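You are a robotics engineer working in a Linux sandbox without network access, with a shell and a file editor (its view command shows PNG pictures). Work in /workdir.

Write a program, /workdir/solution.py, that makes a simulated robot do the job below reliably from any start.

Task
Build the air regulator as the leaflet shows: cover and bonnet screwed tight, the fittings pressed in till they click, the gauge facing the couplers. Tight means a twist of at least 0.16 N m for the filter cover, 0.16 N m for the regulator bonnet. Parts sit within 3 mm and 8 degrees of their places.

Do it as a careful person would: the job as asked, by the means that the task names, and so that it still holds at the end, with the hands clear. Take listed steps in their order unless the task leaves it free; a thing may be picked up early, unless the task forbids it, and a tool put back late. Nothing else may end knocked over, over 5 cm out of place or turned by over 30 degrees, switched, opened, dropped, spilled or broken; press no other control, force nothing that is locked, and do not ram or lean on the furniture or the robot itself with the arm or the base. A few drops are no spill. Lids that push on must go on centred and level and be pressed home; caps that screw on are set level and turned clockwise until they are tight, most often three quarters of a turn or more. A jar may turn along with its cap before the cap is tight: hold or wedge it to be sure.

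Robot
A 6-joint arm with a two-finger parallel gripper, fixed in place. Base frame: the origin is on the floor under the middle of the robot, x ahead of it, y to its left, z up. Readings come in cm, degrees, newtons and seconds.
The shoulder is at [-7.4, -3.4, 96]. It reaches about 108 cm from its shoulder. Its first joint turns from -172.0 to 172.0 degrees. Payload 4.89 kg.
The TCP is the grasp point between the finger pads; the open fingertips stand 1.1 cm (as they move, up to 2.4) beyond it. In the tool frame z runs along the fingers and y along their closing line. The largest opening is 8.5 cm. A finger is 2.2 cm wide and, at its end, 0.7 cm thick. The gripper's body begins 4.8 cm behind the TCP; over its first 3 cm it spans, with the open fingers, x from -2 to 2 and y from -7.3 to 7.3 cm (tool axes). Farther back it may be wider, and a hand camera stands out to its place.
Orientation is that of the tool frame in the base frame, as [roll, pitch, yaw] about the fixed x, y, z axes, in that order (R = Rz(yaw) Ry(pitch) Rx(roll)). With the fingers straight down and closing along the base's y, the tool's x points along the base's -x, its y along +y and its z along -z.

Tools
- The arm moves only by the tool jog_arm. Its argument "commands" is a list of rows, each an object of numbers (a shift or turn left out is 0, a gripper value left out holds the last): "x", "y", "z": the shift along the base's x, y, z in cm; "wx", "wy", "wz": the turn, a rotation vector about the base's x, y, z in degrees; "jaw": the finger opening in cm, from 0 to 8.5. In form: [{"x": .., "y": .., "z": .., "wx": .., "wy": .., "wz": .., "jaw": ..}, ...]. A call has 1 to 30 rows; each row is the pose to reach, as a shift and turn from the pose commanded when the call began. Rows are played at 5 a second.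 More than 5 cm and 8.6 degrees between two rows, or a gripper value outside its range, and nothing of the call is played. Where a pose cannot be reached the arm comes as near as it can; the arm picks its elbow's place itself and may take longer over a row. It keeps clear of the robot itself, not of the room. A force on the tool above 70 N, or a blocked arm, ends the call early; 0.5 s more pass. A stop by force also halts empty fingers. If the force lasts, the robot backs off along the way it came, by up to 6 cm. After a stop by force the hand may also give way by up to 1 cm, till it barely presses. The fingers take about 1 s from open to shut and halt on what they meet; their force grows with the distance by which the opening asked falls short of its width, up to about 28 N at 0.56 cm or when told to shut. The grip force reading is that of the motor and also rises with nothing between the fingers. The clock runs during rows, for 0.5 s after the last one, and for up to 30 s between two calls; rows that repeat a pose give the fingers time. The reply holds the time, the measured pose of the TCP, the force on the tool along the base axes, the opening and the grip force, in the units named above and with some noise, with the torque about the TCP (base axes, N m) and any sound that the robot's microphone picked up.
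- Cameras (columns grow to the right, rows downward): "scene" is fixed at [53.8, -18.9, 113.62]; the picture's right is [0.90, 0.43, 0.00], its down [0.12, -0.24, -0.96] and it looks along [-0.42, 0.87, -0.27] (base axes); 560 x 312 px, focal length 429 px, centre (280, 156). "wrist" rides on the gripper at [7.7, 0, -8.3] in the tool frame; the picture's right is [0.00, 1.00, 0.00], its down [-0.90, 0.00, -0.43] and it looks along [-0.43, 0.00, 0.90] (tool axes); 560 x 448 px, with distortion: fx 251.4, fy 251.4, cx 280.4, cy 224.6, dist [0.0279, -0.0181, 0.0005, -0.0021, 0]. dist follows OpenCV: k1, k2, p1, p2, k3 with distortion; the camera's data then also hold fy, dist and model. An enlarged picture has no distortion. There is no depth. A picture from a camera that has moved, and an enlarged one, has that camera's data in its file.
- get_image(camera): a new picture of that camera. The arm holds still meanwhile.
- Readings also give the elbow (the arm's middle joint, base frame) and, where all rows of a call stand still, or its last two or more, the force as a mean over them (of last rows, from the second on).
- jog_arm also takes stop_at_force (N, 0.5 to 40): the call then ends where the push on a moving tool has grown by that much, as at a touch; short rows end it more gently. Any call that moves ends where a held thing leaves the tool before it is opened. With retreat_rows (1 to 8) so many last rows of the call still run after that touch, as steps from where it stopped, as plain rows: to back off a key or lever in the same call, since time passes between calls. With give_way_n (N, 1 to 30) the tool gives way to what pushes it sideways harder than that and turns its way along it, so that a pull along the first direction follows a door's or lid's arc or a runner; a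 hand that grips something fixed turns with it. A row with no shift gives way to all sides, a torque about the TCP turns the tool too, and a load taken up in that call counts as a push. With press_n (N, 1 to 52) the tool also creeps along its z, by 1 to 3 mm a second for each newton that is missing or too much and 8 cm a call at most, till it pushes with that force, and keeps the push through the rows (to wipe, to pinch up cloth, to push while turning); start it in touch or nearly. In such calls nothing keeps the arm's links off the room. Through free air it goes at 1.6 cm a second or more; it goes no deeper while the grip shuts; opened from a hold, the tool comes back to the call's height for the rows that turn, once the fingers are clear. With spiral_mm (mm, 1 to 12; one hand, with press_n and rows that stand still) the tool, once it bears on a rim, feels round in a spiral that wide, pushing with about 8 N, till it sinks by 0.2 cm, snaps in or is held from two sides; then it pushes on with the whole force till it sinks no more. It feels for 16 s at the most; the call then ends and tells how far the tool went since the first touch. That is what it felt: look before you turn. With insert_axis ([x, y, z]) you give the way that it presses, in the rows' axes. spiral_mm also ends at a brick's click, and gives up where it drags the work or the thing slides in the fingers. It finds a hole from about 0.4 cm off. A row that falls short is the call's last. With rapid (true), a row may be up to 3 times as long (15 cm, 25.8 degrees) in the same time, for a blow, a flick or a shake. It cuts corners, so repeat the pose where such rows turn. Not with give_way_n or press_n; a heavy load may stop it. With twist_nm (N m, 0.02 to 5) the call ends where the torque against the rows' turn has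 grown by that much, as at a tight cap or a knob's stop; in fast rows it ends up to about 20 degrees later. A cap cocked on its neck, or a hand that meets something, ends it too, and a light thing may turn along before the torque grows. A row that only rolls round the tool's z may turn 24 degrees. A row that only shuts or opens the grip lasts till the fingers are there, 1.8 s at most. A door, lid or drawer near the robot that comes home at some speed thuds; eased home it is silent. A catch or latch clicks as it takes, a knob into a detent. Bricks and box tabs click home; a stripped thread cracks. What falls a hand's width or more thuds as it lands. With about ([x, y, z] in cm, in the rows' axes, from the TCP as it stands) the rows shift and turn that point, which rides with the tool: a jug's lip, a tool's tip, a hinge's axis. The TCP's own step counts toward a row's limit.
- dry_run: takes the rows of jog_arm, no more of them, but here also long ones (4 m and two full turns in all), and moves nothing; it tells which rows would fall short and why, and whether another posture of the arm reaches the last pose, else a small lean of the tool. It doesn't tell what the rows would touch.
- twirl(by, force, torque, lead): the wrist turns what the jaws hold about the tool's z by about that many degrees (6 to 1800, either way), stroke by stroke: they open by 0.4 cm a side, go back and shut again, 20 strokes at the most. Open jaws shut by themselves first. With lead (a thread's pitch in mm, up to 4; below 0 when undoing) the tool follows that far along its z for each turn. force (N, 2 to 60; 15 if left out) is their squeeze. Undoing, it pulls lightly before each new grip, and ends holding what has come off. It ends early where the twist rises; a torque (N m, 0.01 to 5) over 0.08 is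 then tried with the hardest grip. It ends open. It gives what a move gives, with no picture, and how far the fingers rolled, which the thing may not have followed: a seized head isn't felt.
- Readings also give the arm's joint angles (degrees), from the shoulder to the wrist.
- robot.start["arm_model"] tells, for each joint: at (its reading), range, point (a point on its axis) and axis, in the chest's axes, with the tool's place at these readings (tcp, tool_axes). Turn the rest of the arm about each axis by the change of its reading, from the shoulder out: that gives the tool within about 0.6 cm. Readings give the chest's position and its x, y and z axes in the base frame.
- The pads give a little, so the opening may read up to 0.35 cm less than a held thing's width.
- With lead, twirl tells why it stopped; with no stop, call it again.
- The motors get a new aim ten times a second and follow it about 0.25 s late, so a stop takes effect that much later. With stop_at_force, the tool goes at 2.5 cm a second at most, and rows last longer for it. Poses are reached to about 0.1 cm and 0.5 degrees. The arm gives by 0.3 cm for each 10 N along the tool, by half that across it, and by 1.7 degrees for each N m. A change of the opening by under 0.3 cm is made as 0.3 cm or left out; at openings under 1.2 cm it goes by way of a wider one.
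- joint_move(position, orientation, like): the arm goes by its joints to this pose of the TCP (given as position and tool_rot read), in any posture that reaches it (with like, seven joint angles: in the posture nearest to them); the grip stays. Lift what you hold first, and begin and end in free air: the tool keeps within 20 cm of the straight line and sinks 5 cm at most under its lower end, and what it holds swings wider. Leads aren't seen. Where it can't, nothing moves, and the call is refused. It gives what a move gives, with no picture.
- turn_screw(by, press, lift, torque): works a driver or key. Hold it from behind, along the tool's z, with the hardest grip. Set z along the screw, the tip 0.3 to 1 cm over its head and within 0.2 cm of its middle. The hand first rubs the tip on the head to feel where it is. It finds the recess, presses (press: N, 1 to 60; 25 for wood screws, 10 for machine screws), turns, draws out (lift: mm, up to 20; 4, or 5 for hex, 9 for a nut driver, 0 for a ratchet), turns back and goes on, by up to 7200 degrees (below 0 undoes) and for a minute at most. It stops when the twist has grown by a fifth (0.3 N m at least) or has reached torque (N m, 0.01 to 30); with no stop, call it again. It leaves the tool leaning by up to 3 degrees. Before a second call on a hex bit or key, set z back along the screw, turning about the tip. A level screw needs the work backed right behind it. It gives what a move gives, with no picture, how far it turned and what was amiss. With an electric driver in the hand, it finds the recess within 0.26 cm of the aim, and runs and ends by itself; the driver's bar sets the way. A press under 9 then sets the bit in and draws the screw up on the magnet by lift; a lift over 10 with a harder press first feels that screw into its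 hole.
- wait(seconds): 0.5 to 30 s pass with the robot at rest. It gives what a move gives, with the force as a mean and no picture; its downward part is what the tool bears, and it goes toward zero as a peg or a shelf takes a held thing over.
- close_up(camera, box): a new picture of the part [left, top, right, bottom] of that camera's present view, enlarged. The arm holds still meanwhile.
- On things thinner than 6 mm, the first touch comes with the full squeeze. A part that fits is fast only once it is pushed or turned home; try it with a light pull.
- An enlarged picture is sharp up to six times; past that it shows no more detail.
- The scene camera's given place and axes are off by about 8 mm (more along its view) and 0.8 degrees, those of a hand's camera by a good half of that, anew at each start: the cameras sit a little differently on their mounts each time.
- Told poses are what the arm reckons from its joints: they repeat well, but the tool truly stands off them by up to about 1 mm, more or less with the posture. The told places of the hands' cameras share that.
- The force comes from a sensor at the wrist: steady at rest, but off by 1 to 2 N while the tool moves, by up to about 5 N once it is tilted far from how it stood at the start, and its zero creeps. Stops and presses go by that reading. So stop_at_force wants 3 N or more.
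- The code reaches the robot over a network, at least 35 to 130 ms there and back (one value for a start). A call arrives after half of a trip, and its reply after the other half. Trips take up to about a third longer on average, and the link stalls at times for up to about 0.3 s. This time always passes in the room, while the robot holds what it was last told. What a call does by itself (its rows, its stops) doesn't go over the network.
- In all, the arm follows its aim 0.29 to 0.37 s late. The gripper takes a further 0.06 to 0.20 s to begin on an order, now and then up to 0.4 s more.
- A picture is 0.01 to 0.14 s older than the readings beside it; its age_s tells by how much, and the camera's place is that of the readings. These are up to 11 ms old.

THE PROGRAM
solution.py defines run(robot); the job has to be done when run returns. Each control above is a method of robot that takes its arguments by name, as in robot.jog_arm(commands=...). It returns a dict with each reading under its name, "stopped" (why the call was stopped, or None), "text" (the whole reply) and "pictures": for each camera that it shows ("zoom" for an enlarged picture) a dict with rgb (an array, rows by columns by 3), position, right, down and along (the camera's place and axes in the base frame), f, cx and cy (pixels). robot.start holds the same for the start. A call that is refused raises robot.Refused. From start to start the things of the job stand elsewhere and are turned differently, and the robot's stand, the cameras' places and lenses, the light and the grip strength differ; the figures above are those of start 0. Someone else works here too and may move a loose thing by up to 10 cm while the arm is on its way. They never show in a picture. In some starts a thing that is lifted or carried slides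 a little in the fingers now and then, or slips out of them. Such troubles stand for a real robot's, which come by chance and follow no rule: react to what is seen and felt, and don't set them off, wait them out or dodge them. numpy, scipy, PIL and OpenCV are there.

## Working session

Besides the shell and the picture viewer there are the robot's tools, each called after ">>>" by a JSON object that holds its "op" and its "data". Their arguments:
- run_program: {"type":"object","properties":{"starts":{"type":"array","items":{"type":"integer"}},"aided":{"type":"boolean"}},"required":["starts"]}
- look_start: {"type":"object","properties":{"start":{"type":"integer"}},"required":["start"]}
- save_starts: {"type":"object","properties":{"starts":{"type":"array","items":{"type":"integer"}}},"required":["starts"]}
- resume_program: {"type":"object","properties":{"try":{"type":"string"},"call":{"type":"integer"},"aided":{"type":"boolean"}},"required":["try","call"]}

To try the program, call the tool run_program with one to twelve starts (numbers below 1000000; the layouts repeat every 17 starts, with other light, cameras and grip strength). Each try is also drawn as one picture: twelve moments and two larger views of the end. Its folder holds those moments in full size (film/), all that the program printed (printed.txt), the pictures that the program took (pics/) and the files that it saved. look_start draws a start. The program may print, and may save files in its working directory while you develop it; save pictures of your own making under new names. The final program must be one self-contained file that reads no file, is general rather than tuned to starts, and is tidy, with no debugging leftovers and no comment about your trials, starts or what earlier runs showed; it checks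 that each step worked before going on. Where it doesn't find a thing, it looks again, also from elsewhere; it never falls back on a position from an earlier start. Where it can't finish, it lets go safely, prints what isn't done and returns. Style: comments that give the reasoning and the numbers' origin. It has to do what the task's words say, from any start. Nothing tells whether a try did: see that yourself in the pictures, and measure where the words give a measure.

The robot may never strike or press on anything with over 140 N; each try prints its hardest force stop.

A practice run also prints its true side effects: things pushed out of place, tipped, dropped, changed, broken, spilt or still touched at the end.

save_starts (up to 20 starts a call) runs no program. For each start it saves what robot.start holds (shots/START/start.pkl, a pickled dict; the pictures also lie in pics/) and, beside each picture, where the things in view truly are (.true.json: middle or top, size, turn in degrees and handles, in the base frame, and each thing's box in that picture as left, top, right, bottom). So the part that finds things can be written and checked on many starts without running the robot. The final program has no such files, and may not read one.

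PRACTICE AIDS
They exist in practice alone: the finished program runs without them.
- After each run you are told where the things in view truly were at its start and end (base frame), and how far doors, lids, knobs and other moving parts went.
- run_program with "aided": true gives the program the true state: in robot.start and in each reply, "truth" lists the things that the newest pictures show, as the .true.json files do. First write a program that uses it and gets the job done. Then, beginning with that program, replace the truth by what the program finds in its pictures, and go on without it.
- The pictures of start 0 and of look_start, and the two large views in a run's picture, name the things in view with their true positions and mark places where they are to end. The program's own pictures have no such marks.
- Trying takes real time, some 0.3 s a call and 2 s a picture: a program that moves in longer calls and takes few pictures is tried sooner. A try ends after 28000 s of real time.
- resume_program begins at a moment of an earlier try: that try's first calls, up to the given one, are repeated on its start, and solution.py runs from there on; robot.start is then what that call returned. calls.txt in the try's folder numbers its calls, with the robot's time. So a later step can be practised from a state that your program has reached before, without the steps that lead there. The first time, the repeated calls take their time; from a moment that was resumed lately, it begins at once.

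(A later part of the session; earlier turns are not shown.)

```bash
cd /workdir/dev; cat p00_head.py p10_arm.py p20_shapes.py
```

```text
"""Builds the air regulator as its leaflet shows.

The wrist camera is first calibrated on the block's coloured rings and on the fingers, and a
survey of the table tells where the parts, the stands and the leaflet are. Then, for each part
in the leaflet's order:

1. A close look gives its pose, by fitting its drawn shape to the picture's colours and edges.
2. A grasp is chosen that has room both on the table and at the port. Where there is none, the
   part is first laid down elsewhere.
3. Over the port, new pictures tell whether the block has moved or the part has slid; the part
   is then lowered by feel.
4. A cap is screwed on till the wrist feels the twist, a fitting is pressed till it clicks, and
   the gauge is first turned to the front.

Each step is checked by sight, feel or sound. After a trouble the hand lays down what it holds,
looks for the part again and tries anew.
"""

import contextlib
import functools
import itertools
import math

import cv2
import numpy as np
from scipy.optimize import least_squares
from scipy.spatial.transform import Rotation


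# ----------------------------------------------------------------------------
# Poses. A pose is a 4 x 4 matrix; lengths are in cm and angles in degrees.
# ----------------------------------------------------------------------------

UP = np.array([0.0, 0.0, 1.0])


class Trouble(Exception):
    """A step did not work out; the caller looks again and tries anew."""


def unit(v):
    v = np.asarray(v, float)
    return v / np.maximum(np.linalg.norm(v, axis=-1, keepdims=True), 1e-12)


def dot(a, b):
    return np.sum(a * b, -1)


def heading(degrees):
    a = math.radians(degrees)
    return np.array([math.cos(a), math.sin(a), 0.0])


def azimuth(v):
    return math.degrees(math.atan2(v[1], v[0]))


def angle_between(a, b):
    return math.degrees(math.acos(np.clip(unit(a) @ unit(b), -1.0, 1.0)))


def turn(vector):
    """The rotation matrix of a rotation vector."""
    return cv2.Rodrigues(np.radians(np.asarray(vector, float)))[0]


def turn_vector(rotation):
    return Rotation.from_matrix(rotation).as_rotvec(degrees=True)


def pose(position=(0, 0, 0), rotation=np.eye(3)):
    result = np.eye(4)
    result[:3, :3] = rotation
    result[:3, 3] = position
    return result


def frame(z, x):
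    """The rotation whose z is `z` and whose x comes as near to `x` as it can."""
    z = unit(z)
    y = unit(np.cross(z, x))
    return np.column_stack([np.cross(y, z), y, z])


def inverse(t):
    return pose(-t[:3, :3].T @ t[:3, 3], t[:3, :3].T)


def carry(t, points):
    return np.asarray(points, float) @ t[:3, :3].T + t[:3, 3]


def shifted(t, by):
    return pose(t[:3, 3] + by, t[:3, :3])


def turned(t, vector, about):
    rotation = turn(vector)
    return pose(rotation @ (t[:3, 3] - about) + about, rotation @ t[:3, :3])


def spins(t, step):
    """The pose turned about its own z, all the way round."""
    return np.array([t @ pose(rotation=turn(UP * angle)) for angle in range(0, 360, step)])


def gap_between(a, b):
    """The distance and the angle between two poses."""
    cosine = (np.trace(a[:3, :3].T @ b[:3, :3]) - 1) / 2
    return (float(np.linalg.norm(a[:3, 3] - b[:3, 3])),
            math.degrees(math.acos(np.clip(cosine, -1.0, 1.0))))


def line(a, b, step=4.5, swing=8.0):
    """The poses after `a` on the straight way to `b`."""
    distance, angle = gap_between(a, b)
    count = max(1, math.ceil(max(distance / step, angle / swing)))
    shift, vector = b[:3, 3] - a[:3, 3], turn_vector(b[:3, :3] @ a[:3, :3].T)
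    return [pose(a[:3, 3] + shift * k, turn(vector * k) @ a[:3, :3])
            for k in np.arange(1, count + 1) / count]


# ----------------------------------------------------------------------------
# The arm
# ----------------------------------------------------------------------------

class Kinematics:
    """The six joints in closed form, elbow up, with the lengths that the robot tells."""

    HOUSING = 6.6  # the radius of the balls round the forearm and the wrist

    def __init__(self, start):
        model = start["arm_model"]
        used = [0, 1, 3, 4, 5, 6]  # the third entry is a joint that this arm lacks
        chest = np.array(start["chest position"], float)
        points = np.array(model["point"], float)[used] + chest
        axes = np.array(model["axis"], float)[used]
        self.limits = np.array(model["range"], float)[used]
        self.base = points[0]
        across = axes[1]
        self.upper = np.linalg.norm(np.cross(points[2] - points[1], across))
        self.fore = np.linalg.norm(np.cross(points[3] - points[2], across))
        self.offset = (points[4] - points[0]) @ across
        self.knuckle = (points[4] - points[5]) @ axes[4]
        self.hand = (np.array(model["tcp"]) + chest - points[4]) @ axes[5]

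    def solve(self, tools):
        """The joint angles for each tool pose, and how many degrees they have to spare."""
        tools = np.asarray(tools)
        x, y, z, position = tools[:, :3].transpose(2, 0, 1)
        wrist = position - self.hand * z - self.base
        span = np.maximum(np.hypot(wrist[:, 0], wrist[:, 1]), self.offset)
        q1 = np.arctan2(wrist[:, 1], wrist[:, 0]) - np.arcsin(self.offset / span)
        out = np.column_stack([np.cos(q1), np.sin(q1), 0 * q1])
        pitch = np.arctan2(dot(z, out), -z[:, 2])
        knuckle = np.cos(pitch)[:, None] * out + np.sin(pitch)[:, None] * UP
        first = wrist - self.knuckle * knuckle
        r, h = dot(first, out), first[:, 2]
        cosine = (r * r + h * h - self.upper ** 2 - self.fore ** 2) / (2 * self.upper * self.fore)
        q3 = np.arccos(np.clip(cosine, -1, 1))
        q2 = np.arctan2(r, h) - np.arctan2(self.fore * np.sin(q3), self.upper + self.fore * np.cos(q3))
        q5 = np.arccos(np.clip(dot(z, np.cross(UP, out)), -1, 1))
        q6 = np.arctan2(dot(y, knuckle), -dot(x, knuckle))
        q = np.degrees(np.column_stack([q1, q2, q3, pitch + q2 + q3, q5, q6]))
        spares = [np.minimum(q - self.limits[:, 0], self.limits[:, 1] - q).min(1)]
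        # Near a straight elbow or wrist, small steps of the tool take large ones of the joints.
        spares += [(q[:, 2] - 12) / 2, (q[:, 4] - 12) / 2]
        # The robot keeps its gripper off its forearm, its wrist off its pedestal and its elbow
        # off its back; these are the bounds that dry_run gives for that.
        spares += [146 - q[:, 4], 1.5 * (r - 15.5 - 0.7 * np.maximum(-6 - h, 0)),
                   q[:, 1] + 12 + 0.6 * np.maximum(50 - q[:, 0], 0)]
        return q, np.min(spares, 0)

    def links(self, q):
        """For rows of joint angles: the elbow, the forearm's end, and the axes of the three wrist joints."""
        q1, q2, q3, q4, q5, _ = np.radians(q).T[..., None]
        out = np.hstack([np.cos(q1), np.sin(q1), 0 * q1])
        across = np.cross(UP, out)
        elbow = self.base + self.upper * (np.sin(q2) * out + np.cos(q2) * UP)
        end = elbow + self.fore * (np.sin(q2 + q3) * out + np.cos(q2 + q3) * UP)
        knuckle = np.cos(q4 - q2 - q3) * out + np.sin(q4 - q2 - q3) * UP
        return elbow, end, across, knuckle, np.sin(q5) * np.cross(across, knuckle) + np.cos(q5) * across

    def rotations(self, q):
        """The tool's rotation for rows of joint angles."""
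        *_, knuckle, z = self.links(q)
        q6 = np.radians(q[:, 5:])
        x = -np.cos(q6) * knuckle - np.sin(q6) * np.cross(z, knuckle)
        return np.stack([x, np.cross(z, x), z], -1)

    def housings(self, q):
        """The centres of balls that cover the forearm's end and the wrist's housings."""
        elbow, end, across, knuckle, _ = self.links(q)
        corner = end + self.offset * across
        return np.stack([end + k * across for k in (-2, 1, 4.5, 8.5)] + [corner + k * knuckle for k in (-2, 2)]
                        + [end + k * (elbow - end) for k in (0.15, 0.3, 0.45)], 1)


class Arm:
    """Plays lists of tool poses and keeps the newest readings."""

    ROWS = 30
    GIVE = 0.045  # cm for each newton: 0.03 in the arm, and half as much again in the fingers

    def __init__(self, robot):
        self.robot = robot
        self.kinematics = Kinematics(robot.start)
        self.clicks = 0  # how many have been heard
        self.read(robot.start)
        self.aim = self.tool
        self.jaw = self.gap

    def call(self, control, **arguments):
        try:
            return getattr(self.robot, control)(**arguments)
        except self.robot.Refused as refusal:
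            raise Trouble(f"{control} was refused: {refusal}") from refusal

    def read(self, reply):
        self.reply = reply
        self.clicks += any(word in str(reply.get("heard")) for word in ("snap", "click"))
        rotation = Rotation.from_euler("xyz", reply["tool_rot"], degrees=True).as_matrix()
        self.tool = pose(reply["position"], rotation)
        self.force = np.array(reply["wrist_force"], float)
        self.gap = reply["finger_gap"]
        return reply

    def play(self, poses, jaw=None, **options):
        """Go through the poses. Returns why the robot stopped early, if it did."""
        if jaw is not None:
            self.jaw = float(np.clip(jaw, 0.0, 8.5))
        for first in range(0, len(poses), self.ROWS):
            chunk, rows = poses[first:first + self.ROWS], []
            for t in chunk:
                values = [*(t[:3, 3] - self.aim[:3, 3]), *turn_vector(t[:3, :3] @ self.aim[:3, :3].T)]
                row = dict(zip(("x", "y", "z", "wx", "wy", "wz"), (round(float(v), 4) for v in values)))
                rows.append(row if jaw is None else dict(row, jaw=self.jaw))
            reply = self.read(self.call("jog_arm", commands=rows, **options))
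            stopped = reply["stopped"] or ("out of reach" if "out of reach" in reply["text"] else "")
            if stopped or gap_between(self.tool, chunk[-1])[0] > 1.5 + self.GIVE * np.linalg.norm(self.force):
                self.aim = self.tool
                return stopped or "fell short"
            self.aim = chunk[-1]
        return ""


# ----------------------------------------------------------------------------
# Shapes. The sizes were measured on enlarged pictures of the parts. Each part
# has its z along its axis, with z = 0 at the end that goes onto the block.
# ----------------------------------------------------------------------------

MATERIALS = ("wood", "brass", "black", "steel", "white", "green", "sky", "red", "yellow", "blue", "stand")


class Lathe:
    """A turned piece: its outline as (radius, height, material up to the next point)."""

    CELL = 0.02

    def __init__(self, outline, place=np.eye(4), square=False):
        self.place, self.back, self.square = place, inverse(place), square
        self.outline = np.array([point[:2] for point in outline], float)
        self.materials = [MATERIALS.index(point[2]) for point in outline[:-1]]
        # A map of the section, shaved by 0.04 cm so that the surface does not hide itself.
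        cells = np.round(self.outline / self.CELL).astype(np.int32) + (0, 5)
        width, height = cells.max(0) + 6
        both = np.zeros((height, 2 * width), np.uint8)
        for side in (1, -1):
            cv2.fillPoly(both, [(cells * (side, 1) + (width, 0)).astype(np.int32)], 1)
        self.section = cv2.erode(both, np.ones((7, 7), np.uint8))[:, width:].astype(bool)

    def contains(self, points):
        local = carry(self.back, points)
        x, y = np.abs(local[..., 0]), np.abs(local[..., 1])
        radius = np.maximum(x, y) if self.square else np.hypot(x, y)
        rows = np.clip(local[..., 2] / self.CELL + 5.5, 0, self.section.shape[0] - 1)
        columns = np.minimum(radius / self.CELL + 0.5, self.section.shape[1] - 1)
        return self.section[rows.astype(int), columns.astype(int)]

    def hull(self):
        """Cylinders (place, half sizes) that cover the piece: its thick span, and its thin ends."""
        radii, heights = self.outline.T * np.array([[1.42 if self.square else 1], [1]])
        thick = heights[radii > 0.75 * radii.max()]
        spans = [(thick.min(), thick.max(), radii.max())]
        for end in (heights < thick.min(), heights > thick.max()):
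            if end.any():
                spans.append((min(heights[end].min(), thick.max()), max(heights[end].max(), thick.min()),
                              radii[end].max()))
        return [(self.place @ pose(UP * (low + high) / 2), (radius, (high - low) / 2)) for low, high, radius in spans]

    def ring(self, radius, height, spacing):
        """Points round the piece, with the outward direction at each."""
        count = 4 * max(2, round(radius * math.pi / 2 / spacing))
        angles = (np.arange(count) + 0.5) * 2 * math.pi / count
        out = np.column_stack([np.cos(angles), np.sin(angles), np.zeros(count)])
        if not self.square:
            return out * radius + height * UP, out
        out = out / np.abs(out).max(1, keepdims=True)
        return out * radius + height * UP, np.trunc(out * 1.0001)

    def skin(self, spacing):
        """Points over the surface, with their normals and materials."""
        points, normals, materials = [], [], []
        for a, b, material in zip(self.outline, self.outline[1:], self.materials):
            length = np.linalg.norm(b - a)
            count = int(length / spacing + 0.6)
            for k in (np.arange(count) + 0.5) / max(count, 1):
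                ring, out = self.ring(*(a + (b - a) * k), spacing)
                points.append(ring)
                normals.append((out * (b - a)[1] - UP * (b - a)[0]) / length)
                materials += [material] * len(ring)
        return (carry(self.place, np.vstack(points)), np.vstack(normals) @ self.place[:3, :3].T,
                np.array(materials))

    def edges(self, eye, spacing):
        """Points and directions of the rims, and of the flanks as seen from `eye`."""
        eye = carry(self.back, eye)
        points, directions = [], []
        for radius, height in self.outline:
            if radius > 0:
                ring, out = self.ring(radius, height, 1.5 * spacing)
                points.append(ring)
                directions.append(np.cross(UP, out))
        for (r0, h0), (r1, h1) in zip(self.outline, self.outline[1:]):
            count = int((h1 - h0) / spacing * 1.5 + 0.5)
            if count < 1:
                continue
            if self.square:
                sides = [np.array([x, y, 0.0]) for x in (1, -1) for y in (1, -1)]
            else:
                cosine = (r0 + (r1 - r0) / (h1 - h0) * (eye[2] - h0)) / max(math.hypot(*eye[:2]), 1e-6)
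                half = math.degrees(math.acos(cosine)) if abs(cosine) < 1 else None
                sides = [] if half is None else [heading(azimuth(eye) + s * half) for s in (1, -1)]
            for side in sides:
                a, b = side * r0 + h0 * UP, side * r1 + h1 * UP
                points.append(a + (b - a) * (np.arange(count)[:, None] + 0.5) / count)
                directions.append(np.tile(unit(b - a), (count, 1)))
        return carry(self.place, np.vstack(points)), np.vstack(directions) @ self.place[:3, :3].T


class Part:
    """One of the parts to be fitted.

    `port` is where it goes and `seat` the height of its lower end over the block's top once
    it is home. `rests` are the ways in which it can rest on a table at z = 0, the usual one first.
    """

    layer = None

    def __init__(self, name, kind, length, pieces, port, seat, holds, rests):
        self.name, self.kind, self.length, self.pieces = name, kind, length, pieces
        self.port, self.seat = port, seat
        # By its ends, a cap is taken low down, so that the pad spans its mouth.
        low = 1.0 if kind == "cap" else 0.0
        self.holds = holds + [Hold((low, -0.45, length / 2), (low, 0.45, length / 2), length, UP, spare=True)]
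        if kind == "fitting":
            self.holds.append(Hold(UP * 0.2, UP * 1.3, 1.0, spare=True))
        self.middle = UP * length / 2
        self.rests = [shifted(rest, -carry(rest, self.middle) * (1, 1, 0)) for rest in rests]
        skins = [piece.skin(0.28) for piece in pieces]
        self.points, self.normals, self.materials = (np.concatenate(column) for column in zip(*skins))
        self.colour = MATERIALS[np.bincount(self.materials).argmax()]
        self.radius = max(piece.outline[:, 0].max() for piece in pieces)
        self.hull = [cylinder for piece in pieces for cylinder in piece.hull()]

    def rests_on(self, floor, place):
        """Whether the pose is one of the part's rests on a floor of that height."""
        height = carry(place, self.middle)[2] - floor
        return any(abs(carry(rest, self.middle)[2] - height) < 0.2 and np.abs(rest - place)[2, :3].max() < 0.05
                   for rest in self.rests)

    @functools.lru_cache(None)
    def looks(self, direction):
        """Seen from that direction: surface points, their materials and weights, and a halo of
        points 0.4 cm outside the outline."""
        towards = unit(direction)
        facing = self.normals @ towards
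        seen = np.nonzero(facing > 0.3)[0]
        seen = seen[~self.hidden(self.points[seen], self.middle + 35 * towards)]
        seen = seen[::1 + len(seen) // 200]
        materials = self.materials[seen]
        # A small patch of another material tells more than its share of the area.
        weights = facing[seen] / np.sqrt(np.bincount(materials, facing[seen])[materials] + 10)
        axes = frame(towards, (0.6, 0.7, 0.4))[:, :2]
        mask = np.zeros((120, 120), np.uint8)
        mask[tuple(np.int32((self.points - self.middle) @ axes * 10 + 60.5).T[::-1])] = 1
        mask = cv2.dilate(mask, cv2.getStructuringElement(cv2.MORPH_ELLIPSE, (9, 9)))
        border = cv2.findContours(mask, cv2.RETR_EXTERNAL, cv2.CHAIN_APPROX_NONE)[0][0][::3, 0]
        return self.points[seen], materials, weights / weights.sum(), self.middle + (border - 60) / 10 @ axes.T

    def hidden(self, points, eye):
        steps = np.linspace(0.25, 2.6, 26)[:, None] ** 2
        rays = points[:, None] + unit(eye - points)[:, None] * steps
        return np.any([piece.contains(rays).any(1) for piece in self.pieces], 0)

    def edges(self, eye, spacing):
        points, directions = (np.vstack(c) for c in zip(*(p.edges(eye, spacing) for p in self.pieces)))
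        seen = ~self.hidden(points, eye)
        return points[seen], directions[seen]


class Coil(Part):
    """A spring is full of edges, so only the border of its colour is traced."""

    def edges(self, eye, spacing):
        points, directions = super().edges(eye, spacing)
        rays = unit(points - eye)
        sides = 0.12 * unit(np.cross(directions, rays))
        along = np.linspace(-4, 4, 81)[:, None, None] * rays
        right, left = (self.pieces[0].contains(points + k * sides + along).any(0) for k in (1, -1))
        border = right != left
        return points[border], np.where(right[:, None], directions, -directions)[border]

    def layer(self, picture):
        return cv2.GaussianBlur(picture.like(self.colour), (0, 0), 1) / 2


class Hold:
    """Where the pads may take a part: on both sides of the line from `a` to `b`, `width` apart.

    `across` is their closing line; on a round part any line square to the axis will do. A spare
    hold only serves to get the part out of a tight spot.
    """

    def __init__(self, a, b, width, across=None, spare=False):
        self.line = np.linspace(np.array(a, float), np.array(b, float), 25)
        self.length, self.width, self.across, self.spare = math.dist(a, b), width, across, spare


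def round_hold(low, high, width):
    return [Hold(UP * low, UP * high, width)]


class Lines:
    """Fixed edges: points, and the edge's direction at each.

    With a `layer`, an edge is a rise in that layer of a picture, from its right to its left.
    """

    def __init__(self, points, directions, layer=None):
        self.points, self.directions, self.layer = points, directions, layer
        self.middle = points.mean(0)

    def edges(self, eye, spacing):
        return self.points, self.directions


def marks(circles, half=None):
    """Level circles (x, y, z, radius), and a rectangle with those half sizes round them."""
    circles, out = np.array(circles, float), np.array([heading(7.5 * k) for k in range(48)])
    points = [(circles[:, None, :3] + circles[:, None, 3:] * out).reshape(-1, 3)]
    directions = [np.tile(np.cross(UP, out), (len(circles), 1))]
    for along, side in itertools.product((0, 1), (1, -1)) if half else ():
        steps = np.arange(0.6 - half[along], half[along] - 0.6, 0.3)
        points.append(np.outer(steps, np.eye(3)[along]) + side * half[1 - along] * np.eye(3)[1 - along])
        directions.append(np.tile(np.eye(3)[along], (len(steps), 1)))
    return Lines(np.vstack(points), np.vstack(directions))


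PAD_HALF, PAD_LENGTH = 1.1, 3.75


def fingertip(gap):
    """How far the fingertips stand beyond the TCP; they swing on links 5.5 cm long."""
    return math.sqrt(5.5 ** 2 - (gap / 2 - 0.68) ** 2) - 3.1


def pad_faces(gap):
    """The grey sides of the finger pads, in the tool frame, where black borders on them."""
    tip, points, directions = fingertip(gap), [], []
    for side in (1, -1):
        inner, outer = side * (gap / 2 + 0.14), side * (gap / 2 + 0.655)
        corners = np.array([(PAD_HALF, y, tip - back) for y, back in
                            ((inner, 0.2), (inner, PAD_LENGTH), (outer, PAD_LENGTH), (outer, 1.5))])
        for a, b in zip(corners, corners[1:]):
            points.append(np.linspace(a, b, 18)[2:-2])
            directions.append(np.tile(side * unit(b - a), (14, 1)))
    return Lines(np.vstack(points), np.vstack(directions), lambda picture: picture.tones[..., 0])


# The block's frame lies in the middle of its top; x runs to the right and y to the back,
# as the leaflet shows it.
BLOCK_HALF, BLOCK_HEIGHT, NECK_HEIGHT = (10.2, 5.0), 2.8, 1.0
PORTS = {"in": (-8.2, -3.1), "red": (-4.1, -3.1), "yellow": (0.0, -3.1), "blue": (4.1, -3.1),
         "safe": (8.2, -3.1), "filter": (-6.8, 2.12), "valve": (0.2, 2.12), "gauge": (7.2, 2.12)}
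RINGS = ("red", "yellow", "blue")
NECKS = {"filter": (1.55, 1.36), "valve": (1.35, 1.15)}  # the radii of their top faces
RING_CIRCLES = [(*PORTS[port], 0, radius) for port in RINGS for radius in (1.4, 0.73)]
RING_MARKS = marks(RING_CIRCLES)
BLOCK_MARKS = marks(RING_CIRCLES + [(*PORTS[port], 0, 0.62) for port in ("in", "safe", "gauge")]
                    + [(*PORTS[port], NECK_HEIGHT, radius) for port in NECKS for radius in NECKS[port]],
                    BLOCK_HALF)

# A wooden stand's frame lies in the middle of its top, with x along its three holes.
STAND_HALF, STAND_HEIGHT = (8.0, 2.5), 2.2
STAND_MARKS = marks([(x, 0, 0, 0.6) for x in (-5.3, 0, 5.3)], STAND_HALF)
# The leaflet is an A3 card that leans back on a prop.
LEAFLET_HALF, LEAFLET_LEAN, LEAFLET_DEPTH = (21.0, 14.85), 27.0, 19.3

# All fittings end in the same brass stem with an O-ring.
STEM_LENGTH = 1.4
STEM = [(0, 0, "brass"), (0.35, 0, "brass"), (0.5, 0.18, "brass"), (0.5, 0.5, "black"),
        (0.5, 0.7, "brass"), (0.5, STEM_LENGTH, "brass")]
STANDING = np.eye(4)


def lying(height, slope=0.0, x=-UP):
    """On its side, with the axis at that height where z = 0."""
    return pose(UP * height, frame((1, 0, math.tan(math.radians(slope))), x))


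def upside_down(length):
    return pose(UP * length, frame(-UP, (1, 0, 0)))


def coupler(colour):
    outline = STEM + [(0.95, 1.4, "brass"), (0.95, 2.6, colour), (1.1, 2.62, colour), (1.1, 4.78, colour),
                      (0.92, 4.88, "brass"), (0.9, 5.2, "brass"), (0.55, 5.2, "brass"), (0.55, 4.4, "brass"),
                      (0, 4.4)]
    part = Part(colour + " coupler", "fitting", 5.2, [Lathe(outline)], colour, -STEM_LENGTH,
                round_hold(2.6, 4.8, 2.2), [lying(1.1), upside_down(5.2)])
    part.colour = colour
    return part


FILTER = Part("filter element", "insert", 4.0, [Lathe(
    [(0.75, 0, "white"), (1.1, 0, "white"), (1.2, 0.12, "white"), (1.2, 3.88, "white"), (1.1, 4, "white"),
     (0.75, 4, "white"), (0.75, 0)])],
    "filter", 0.0, round_hold(0.1, 3.9, 2.4), [STANDING, lying(1.2)])
COVER = Part("filter cover", "cap", 5.3, [Lathe(
    [(1.78, 0, "sky"), (2.1, 0, "sky"), (2.1, 4.4, "sky"), (2.05, 4.85, "sky"), (1.6, 5.3, "sky"), (0, 5.3, "sky"),
     (0, 4.9, "sky"), (1.78, 4.9, "sky"), (1.78, 0)])],
    "filter", 0.0, round_hold(0, 4.5, 4.2), [lying(2.1), STANDING, upside_down(5.3)])
PLUNGER = Part("valve plunger", "insert", 5.0, [Lathe(
    [(0, 0, "brass"), (0.88, 0, "brass"), (1, 0.15, "brass"), (1, 0.55, "black"), (1, 0.8, "brass"),
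     (1, 2.5, "brass"), (0.9, 2.6, "brass"), (0.6, 2.6, "brass"), (0.6, 4.75, "brass"), (0.42, 5, "brass"), (0, 5)])],
    "valve", -1.6, round_hold(0.2, 2.5, 2.0) + round_hold(2.6, 4.75, 1.2), [STANDING, lying(1.0)])
# The spring is drawn as the tube that its coils fill; their ends rise and fall by a pitch of 0.4 cm.
SPRING = Coil("coil spring", "insert", 3.0, [Lathe(
    [(0.7, 0.25, "green"), (0.98, 0.25, "green"), (0.98, 2.75, "green"), (0.7, 2.75, "green"), (0.7, 0.25)])],
    "valve", 1.2, round_hold(0, 3, 2.0), [STANDING, lying(1.0)])
BONNET = Part("regulator bonnet", "cap", 6.4, [Lathe(
    [(1.55, 0, "black"), (1.78, 0, "black"), (1.87, 0.12, "black"), (1.87, 4.5, "black"), (1.83, 5, "black"),
     (1.4, 5.25, "black"), (1.4, 6.25, "black"), (1.2, 6.4, "black"), (0, 6.4, "black"), (0, 4.9, "black"),
     (1.55, 4.9, "black"), (1.55, 0)])],
    "valve", 0.0, round_hold(0, 4.7, 3.8), [lying(1.9), STANDING, upside_down(6.4)])
# The gauge's dial looks along its x.
DIAL = UP * 4.8  # the middle of its case
GAUGE = Part("pressure gauge", "fitting", 6.9, [
    Lathe(STEM + [(0, STEM_LENGTH)]),
    Lathe([(0, 1.4, "brass"), (0.7, 1.4, "brass"), (0.7, 2.75, "brass"), (0, 2.75)], square=True),
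    Lathe([(0, 0, "black"), (1.97, 0, "black"), (2.1, 0.13, "black"), (2.1, 2.2, "black"), (1.92, 2.2, "white"),
           (0, 2.2)], pose(DIAL - (1.1, 0, 0), frame((1, 0, 0), UP)))],
    "gauge", -STEM_LENGTH,
    [Hold(DIAL - (1.1, 0, 0), DIAL + (1.1, 0, 0), 4.2, (0, 1, 0)), Hold(UP * 3.4, UP * 6.8, 2.2, (1, 0, 0))],
    [lying(1.1), lying(1.1, x=UP)])
SAFETY = Part("safety valve", "fitting", 5.8, [Lathe(
    STEM + [(0.95, 1.4, "brass"), (0.95, 2.4, "brass"), (0.8, 2.45, "brass"), (0.8, 2.9, "black"),
            (0.8, 3.2, "brass"), (0.8, 4.8, "brass"), (0.6, 5, "brass"), (0.2, 5, "steel"), (0.2, 5.4, "steel"),
            (0.5, 5.42, "steel"), (0.5, 5.7, "steel"), (0.4, 5.8, "steel"), (0, 5.8)])],
    "safe", -STEM_LENGTH, round_hold(2.6, 4.8, 1.6), [lying(1.1, -3.6)])
NIPPLE = Part("hose nipple", "fitting", 5.0, [Lathe(
    STEM[:-1] + [(0.5, 1.4, "steel"), (0.95, 1.4, "steel"), (0.95, 2.8, "steel"), (0.5, 2.92, "steel"),
                 (0.65, 3, "steel"), (0.5, 3.65, "steel"), (0.65, 3.72, "steel"), (0.5, 4.35, "steel"),
                 (0.62, 4.42, "steel"), (0.48, 5, "steel"), (0.3, 5, "steel"), (0.3, 4.4, "steel"), (0, 4.4)])],
    "in", -STEM_LENGTH, round_hold(1.4, 2.85, 1.9), [lying(0.95)])

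# The leaflet's order, steps 2 to 9.
PARTS = [FILTER, COVER, PLUNGER, SPRING, BONNET, GAUGE, SAFETY, NIPPLE,
         coupler("blue"), coupler("yellow"), coupler("red")]
```

```bash
cd /workdir/dev; cat p30_vision.py p40_scene.py
```

```text
# ----------------------------------------------------------------------------
# Seeing
# ----------------------------------------------------------------------------

# Each material's tones less those of the table's wood (brightness, red over green, green over
# blue, as logarithms), and their spreads, measured on pictures of the parts.
COLOURS = {
    "wood": ((-0.05, 0.0, 0.0), (0.45, 0.04, 0.04)),
    "brass": ((-0.3, 0.13, 0.62), (0.5, 0.11, 0.19)),
    "black": ((-1.15, -0.13, -0.22), (0.45, 0.05, 0.06)),
    "steel": ((-0.1, -0.14, -0.2), (0.45, 0.05, 0.06)),
    "white": ((0.4, -0.14, -0.17), (0.35, 0.06, 0.07)),
    "green": ((-0.5, -0.68, 0.25), (0.5, 0.2, 0.15)),
    "sky": ((-0.3, -0.68, -0.62), (0.45, 0.11, 0.08)),
    "red": ((-0.4, 1.0, -0.1), (0.45, 0.22, 0.15)),
    "yellow": ((0.1, -0.03, 0.92), (0.3, 0.1, 0.22)),
    "blue": ((-0.25, -0.55, -0.87), (0.4, 0.12, 0.12)),
    "stand": ((-0.05, 0.16, 0.25), (0.3, 0.05, 0.055)),
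}


def camera_pose(shot):
    axes = np.column_stack([shot["right"], shot["down"], shot["along"]])
    return pose(shot["position"], Rotation.from_matrix(axes).as_matrix())


class Picture:
    """An enlarged (and so undistorted) picture with its camera's corrected place."""

    def __init__(self, shot, correction=np.eye(4)):
        self.told = camera_pose(shot)
        self.f, self.centre = shot["f"], np.array([shot["cx"], shot["cy"]]) - 0.5
        self.size = np.array(shot["rgb"].shape[1::-1])
        self.correct(correction)
        # Brightness and two colour ratios, as logarithms: light and exposure only shift these.
        red, green, blue = cv2.split(np.log(cv2.GaussianBlur(shot["rgb"].astype(np.float32), (0, 0), 0.8) + 10))
        self.tones = np.dstack([(red + green + blue) / 3, red - green, green - blue])

    def correct(self, correction):
        self.camera = self.told @ correction
        self.eye = self.camera[:3, 3]

    def sort_colours(self, wood=None):
        """Rate each pixel's likeness to each material, from 0 to 1. Where the wood's two colour
        ratios are not given, they are the picture's commonest."""
        tones = self.tones.reshape(-1, 3)[::7]
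        if wood is None:
            counts, *bins = np.histogram2d(tones[:, 1], tones[:, 2], 80, [(-0.2, 0.6)] * 2)
            peak = np.unravel_index(cv2.GaussianBlur(counts, (0, 0), 1.5).argmax(), counts.shape)
            wood = np.array([bins[0][peak[0]], bins[1][peak[1]]])
        woody = np.linalg.norm(tones[:, 1:] - wood, axis=1) < 0.06
        reference = np.median(tones[woody], 0) if woody.mean() > 0.05 else np.r_[np.median(tones[:, 0]), wood]
        relative = self.tones - reference.astype(np.float32)
        misfits = np.array([((relative - np.float32(mean)) ** 2) @ np.float32(spread) ** -2
                            for mean, spread in (COLOURS[name] for name in MATERIALS)])
        self.likeness = np.exp((misfits.min(0) - misfits) / 4)
        self.wood = reference[1:]

    def like(self, name):
        return self.likeness[MATERIALS.index(name)]

    def scale_at(self, point):
        """Pixels per cm."""
        return self.f / max((point - self.eye) @ self.camera[:3, 2], 1.0)

    def project(self, points):
        local = (points - self.eye) @ self.camera[:3, :3]
        return self.centre + self.f * local[..., :2] / np.maximum(local[..., 2:], 0.5)

    def at_height(self, pixels, z):
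        flat = (np.asarray(pixels, float) - self.centre) / self.f
        rays = np.concatenate([flat, np.ones_like(flat[..., :1])], -1) @ self.camera[:3, :3].T
        return self.eye + rays * (z - self.eye[2]) / np.minimum(rays[..., 2:], -0.05)

    def shows(self, pixels, margin=2):
        return np.all((pixels >= margin) & (pixels <= self.size - 1 - margin), -1)


class Edges:
    """A shape's visible edges in a picture, with the contrast found across each of them."""

    STEP = 0.5  # pixels between samples

    def __init__(self, picture, shape, place, reach, hidden=None):
        points, directions = shape.edges(carry(inverse(place), picture.eye), 0.2)
        world = carry(place, points)
        pixels = picture.project(world)
        along = picture.project(carry(place, points + 0.01 * directions)) - pixels
        keep = picture.shows(pixels)
        if hidden is not None:
            keep &= ~hidden(world, picture.eye)
        self.picture, self.pixels = picture, pixels[keep]
        self.points, self.directions = points[keep], directions[keep]
        self.normals = unit(along[keep])[:, ::-1] * (1, -1)
        self.scale = picture.f / np.linalg.norm(carry(place, shape.middle) - picture.eye)  # pixels per cm
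        self.half = math.ceil(max(reach * self.scale, 2.5) / self.STEP)
        self.contrast = self.measure(shape) if keep.any() else np.zeros((0, 2 * self.half + 1), np.float32)

    def measure(self, shape):
        offsets = np.arange(-self.half - 2, self.half + 3) * self.STEP
        spots = self.pixels[:, None] + self.normals[:, None] * offsets[:, None]
        # Average along the edge, so that grain and edges that cross it count for little.
        along = self.normals[:, None, ::-1] * (1, -1) * min(2.0, 0.07 * self.scale)
        layer = self.picture.tones if shape.layer is None else shape.layer(self.picture)
        values = np.mean([cv2.remap(layer, (spots + k * along).astype(np.float32), None,
                                    cv2.INTER_LINEAR, borderMode=cv2.BORDER_REPLICATE) for k in (-1, 0, 1)], 0)
        steps = (values[:, 4:] - values[:, :-4]).astype(np.float32)
        if shape.layer is None:
            return np.linalg.norm(steps * np.float32([1.0, 1.3, 1.3]), axis=-1)
        return np.maximum(steps, 0)

    def ridges(self):
        """1 where a clear edge lies, less for a faint one, 0 between edges."""
        c = self.contrast
        peak = c >= cv2.dilate(c, np.ones((1, 5), np.uint8))
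        return (peak * np.clip((c - 0.03) / 0.14, 0, 1)).astype(np.float32)

    def shift(self, place):
        """How far each edge point moves across its edge when the shape is put at `place`."""
        return np.sum((self.picture.project(carry(place, self.points)) - self.pixels) * self.normals, 1)

    def nearest(self):
        """The offset of the likeliest edge from each point, and its weight."""
        offsets = np.arange(-self.half, self.half + 1) * self.STEP
        odds = self.ridges() * np.exp(-(offsets / (self.half * self.STEP)) ** 2 * 1.5)
        best = odds[:, 1:-1].argmax(1) + 1
        rows = np.arange(len(best))
        left, top, right = (self.contrast[rows, best + k] for k in (-1, 0, 1))
        between = np.clip(0.5 * (right - left) / np.maximum(2 * top - left - right, 1e-6), -0.5, 0.5)
        return offsets[best] + between * self.STEP, self.ridges()[rows, best]


def move_about(place, centre, freedoms, amounts):
    """`place` after shifts and turns (rows of `freedoms`: shift, then rotation vector)."""
    twist = amounts @ freedoms
    return shifted(turned(place, twist[3:], carry(place, centre)), twist[:3])


def fit(pictures, shape, place, freedoms, hidden=None):
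    """Move a shape within `freedoms` till its edges lie on the pictures' edges.

    Each row of `freedoms` is the farthest shift or turn to try. Ever finer grids of moves are
    scored on the whole outline, which highlights and shadows cannot mimic; least squares on
    the nearest edges then finish. Returns the pose and the share of the outline that was found.
    """
    freedoms = np.array(freedoms, float)
    count = len(freedoms)
    ticks = {1: 21, 2: 15, 3: 11, 4: 9, 5: 7, 6: 5}[count]
    grid = np.stack(np.meshgrid(*[np.linspace(-1, 1, ticks)] * count), -1).reshape(-1, count)
    widest = max(np.linalg.norm(freedoms[:, :3], axis=1).max(),
                 np.radians(np.linalg.norm(freedoms[:, 3:], axis=1).max()) * 2.5)

    def slopes(edges):
        return np.column_stack([edges.shift(move_about(place, shape.middle, freedoms, 0.02 * k)) / 0.02
                                for k in np.eye(count)])

    share = 1.0
    while share * widest > 0.08:
        scores = -0.02 * np.sum(grid ** 2, 1)
        sets = [Edges(picture, shape, place, 1.6 * share * widest, hidden) for picture in pictures]
        total = sum(len(edges.points) for edges in sets)
        if total < 12:
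            return place, 0.0
        for edges in (e for e in sets if len(e.points)):
            blur = max(1.0, 1.2 * share * widest * edges.scale / (ticks - 1)) / Edges.STEP
            ridges = edges.ridges()
            soft = np.max([np.roll(ridges, k, 1) * math.exp(-0.5 * (k / blur) ** 2)
                           for k in range(-int(2 * blur), int(2 * blur) + 1)], 0)
            moves = (grid * share).astype(np.float32) @ slopes(edges).T.astype(np.float32) / Edges.STEP
            columns = np.clip(moves + edges.half + 0.5, 0, 2 * edges.half).astype(np.int32)
            scores = scores + soft[np.arange(len(soft)), columns].sum(1) / total
        place = move_about(place, shape.middle, freedoms, share * grid[scores.argmax()])
        share *= 0.42
    quality = 0.0
    for _ in range(3):
        sets = [e for e in (Edges(picture, shape, place, 0.07, hidden) for picture in pictures) if len(e.points)]
        if not sets:
            return place, 0.0
        matrix = np.vstack([slopes(edges) for edges in sets])
        offsets, weights = (np.concatenate(column) for column in zip(*(edges.nearest() for edges in sets)))
        slack = np.concatenate([np.full(len(e.points), max(0.9, 0.035 * e.scale)) for e in sets])
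        weights = weights / (1 + (offsets / slack) ** 4)
        quality = float(weights.mean())
        step = np.linalg.solve(matrix.T @ (matrix * weights[:, None]) + 4 * np.eye(count),
                               matrix.T @ (offsets * weights))
        place = move_about(place, shape.middle, freedoms, step)
    return place, quality


def trace(picture, part, place, hidden):
    """The part's clear edges exactly as this picture shows them.

    Fitted to a later picture from the same side, they tell how far the thing has moved, free of
    the small faults of the drawn shape.
    """
    drawn = Lines(*Part.edges(part, carry(inverse(place), picture.eye), 0.15))
    edges = Edges(picture, drawn, place, 0.12, hidden)
    if len(edges.points) < 30:
        return None
    offsets, weights = edges.nearest()
    local = carry(inverse(picture.camera) @ place, edges.points)
    local[:, :2] += edges.normals * (offsets * local[:, 2] / picture.f)[:, None]
    points, clear = carry(inverse(place) @ picture.camera, local), weights > 0.7
    return Lines(points[clear], edges.directions[clear]) if clear.sum() >= 30 else None


def slide(direction, distance):
    return [*(np.asarray(direction, float) * distance), 0, 0, 0]


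def swing(axis, angle, lever=(0, 0, 0)):
    """`lever` leads from the pivot to the shape's middle."""
    vector = np.asarray(axis, float) * angle
    return [*np.cross(np.radians(vector), lever), *vector]


def on_level(distance, angle):
    return [slide((1, 0, 0), distance), slide((0, 1, 0), distance), swing(UP, angle)]


def calibrate(views, block, pads):
    """The wrist camera's error on its mount, and the block's pose.

    `views` are pictures of the block's rings from several sides, and `pads` pictures of the
    fingers, each with the tool's pose and the opening. The error is what makes them disagree.
    """
    def unpack(x):
        return pose(x[:3], turn(x[3:6])), move_about(block, np.zeros(3), np.eye(6), np.r_[x[6:9], 0, 0, x[9]])

    def traced(picture, shape, place, freedoms):
        edges = Edges(picture, shape, fit([picture], shape, place, freedoms)[0], 0.06)
        if len(edges.points) < 50:
            return []
        offsets, weights = edges.nearest()
        edges.pixels = edges.pixels + edges.normals * offsets[:, None]
        return [(edges, weights / (1 + (offsets / 2) ** 4))] if weights.mean() > 0.6 else []

    def errors(x):
        correction, place = unpack(x)
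        rows = [x[:6] / 0.5]  # the mount is told to be off by about 0.5 cm and 0.5 degrees
        # The rings share the arm's error of 0.1 cm; the pads do not.
        for edges, weights, where, error in [(*r, place, 0.1) for r in rings] + [(*f, 0.02) for f in faces]:
            edges.picture.correct(correction)
            rows.append(edges.shift(where) / edges.scale / error * weights)
        return np.concatenate(rows)

    x, faces = np.zeros(10), []
    for reach in (1.5, 0.3):
        correction, place = unpack(x)
        for picture in views + [pad[0] for pad in pads]:
            picture.correct(correction)
        rings = [found for picture in views for found in
                 traced(picture, RING_MARKS, place, on_level(reach, 2.5 * reach) + [slide(UP, reach)])]
        if len(rings) < 3:
            raise Trouble("too few views of the block")
        if x.any():
            faces = [(*found, tool) for picture, tool, gap in pads for found in
                     traced(picture, pad_faces(gap), tool, [slide(axis, 0.4) for axis in tool[:3, :3].T])]
        x = least_squares(errors, x, loss="soft_l1").x
    if np.sqrt(np.mean(errors(x)[6:] ** 2)) > 0.8:
        raise Trouble("the views of the block do not agree")
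    return unpack(x)

# ----------------------------------------------------------------------------
# Room for the hand. The hand is a set of balls (x, y, z, radius) in the tool
# frame, and the things on the table are boxes and cylinders.
# ----------------------------------------------------------------------------

def balls(xs, ys, zs, radius):
    return [(x, y, z, radius) for x in xs for y in ys for z in zs]


@functools.lru_cache(None)
def hand_balls(gap):
    """The hand as the scene camera shows it; the balls far from the tips include 0.4 cm to spare."""
    tip, across = fingertip(gap), np.linspace(-PAD_HALF, PAD_HALF, 5)
    finger = balls(across, (0, 0.75), (tip,), 0)
    for back in np.linspace(0.6, 4.2, 7):  # the back of a finger slopes out to its knuckle
        finger += balls(across[::2], (0, 0.75), (tip - back,), 0)
        finger += balls((-0.85, 0, 0.85), (1.15 + 0.4 * back,), (tip - back,), 0)
    finger += balls((-0.7, 0.7), (0.8, 2.4), (tip - 4.9,), 0.9)
    side = np.array(finger) + (0, gap / 2, 0, 0)
    knuckle, elbow = np.array([gap / 2 + 1.9, tip - 5.6]), np.array([5.3 + 0.08 * gap, -8.2])
    links = [(x, *(knuckle + (elbow - knuckle) * k), 1.5) for x in (-0.8, 0.8) for k in (0, 0.33, 0.67, 1)]
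    side = np.vstack([side, links])
    body = (balls((-1.1, 1.1), (-3, -1, 1, 3), (-5.8, -7.8), 1.3) + balls((0,), (0,), (-11, -14, -17, -20), 4.6)
            + balls((-4.2,), (-1.2, 1.2), (-9.2, -11.2), 1.9) + balls((0,), (0,), (-24.2,), 7.5)
            + balls((8.2,), (-0.7, 0.7), (-9.7,), 2.25) + balls((5.8,), (0,), (-11.5,), 2.0))
    return np.vstack([side, side * (1, -1, 1, 1), body])


class Solid:
    """A box, or with two half sizes (radius, height) a cylinder, round the origin of `place`."""

    def __init__(self, place, half):
        self.back, self.half = inverse(place), np.array(half, float)

    def distance(self, points):
        local = np.abs(carry(self.back, points))
        if len(self.half) == 2:
            local = np.stack([np.hypot(local[..., 0], local[..., 1]), local[..., 2]], -1)
        beyond = local - self.half
        return np.linalg.norm(np.maximum(beyond, 0), axis=-1) + np.minimum(beyond.max(-1), 0)

    def hides(self, points, eye):
        """Whether the solid lies between each point and the eye."""
        a, ray = carry(self.back, eye), (points - eye) @ self.back[:3, :3].T + 1e-9
        half = self.half[[0, 0, 1]] if len(self.half) == 2 else self.half
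        ends = np.sort([(-half - a) / ray, (half - a) / ray], 0)
        enter, leave = ends[0].max(1), ends[1].min(1)
        if len(self.half) == 2:
            flat = np.sum(ray[:, :2] ** 2, 1)
            middle = -(ray[:, :2] @ a[:2]) / flat
            spread = np.sqrt(np.maximum(middle ** 2 - (a[:2] @ a[:2] - half[0] ** 2) / flat, 0))
            enter, leave = np.maximum(enter, middle - spread), np.minimum(leave, middle + spread)
        return (enter < leave) & (enter < 1) & (leave > 0)


def fingers(tool, gap):
    """The pads, the fingers, their links and the palm, a little enlarged, as things that hide others."""
    tip = fingertip(gap)
    return [Solid(tool @ pose((0, side * (gap / 2 + out), tip - back)), half) for side in (1, -1)
            for out, back, half in ((0.33, 1.85, (1.17, 0.4, 1.95)), (1.0, 2.4, (0.8, 0.5, 1.9)),
                                    (2.3, 6.6, (1.7, 2.3, 2.9)))] + [Solid(tool @ pose(-7.8 * UP), (2, 6, 2.6))]


def behind(solids):
    """A test for the points that these solids hide from an eye."""
    def hidden(points, eye):
        result = np.zeros(len(points), bool)
        for solid in solids:
            result |= solid.hides(points, eye)
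        return result
    return hidden


def solids_of(part, place):
    return [Solid(place @ centre, half) for centre, half in part.hull]


def slab(top, half, height):
    return Solid(top @ pose(-UP * height / 2), (*half, height / 2))


class Scene:
    """What stands where on the table."""

    def __init__(self, block):
        self.block = block
        self.table = block[2, 3] - BLOCK_HEIGHT
        self.surroundings = []  # the stands, the leaflet and the bounds of the workplace
        self.places = {}  # the pose of each part whose place is known
        self.fitted = set()  # the parts that sit in their ports

    def port(self, name, height=0.0):
        """The pose of an upright part over a port, with its x to the front."""
        return self.block @ pose((*PORTS[name], height), turn(-90 * UP))

    def over_block(self, place):
        return place[2, 3] - self.block[2, 3]

    def move_block(self, block):
        for part in self.fitted:
            self.places[part] = block @ inverse(self.block) @ self.places[part]
        self.block = block

    def on_block(self, without=None):
        return [solid for part in self.fitted if part is not without
                for solid in solids_of(part, self.places[part])]

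    def fixed(self, without=None):
        """Everything but the loose parts."""
        necks = [Solid(self.port(neck), (radii[0] + 0.1, NECK_HEIGHT)) for neck, radii in NECKS.items()]
        return [slab(self.block, BLOCK_HALF, BLOCK_HEIGHT)] + necks + self.on_block(without) + self.surroundings

    def solids(self, without=None):
        return self.fixed(without) + [solid for part, place in self.places.items()
                                      if part is not without and part not in self.fitted
                                      for solid in solids_of(part, place)]


def clearance(points, radii, solids, enough):
    """The least gap between each row of balls and the solids, up to `enough`."""
    gaps = np.full(points.shape[:2], float(enough))
    radii = np.broadcast_to(radii, gaps.shape)
    centres = points.mean(1)
    spans = (np.linalg.norm(points - centres[:, None], axis=-1) + radii).max(1)
    for solid in solids:
        near = solid.distance(centres) < spans + enough
        if near.any():
            gaps[near] = np.minimum(gaps[near], solid.distance(points[near]) - radii[near])
    return gaps.min(1)
```

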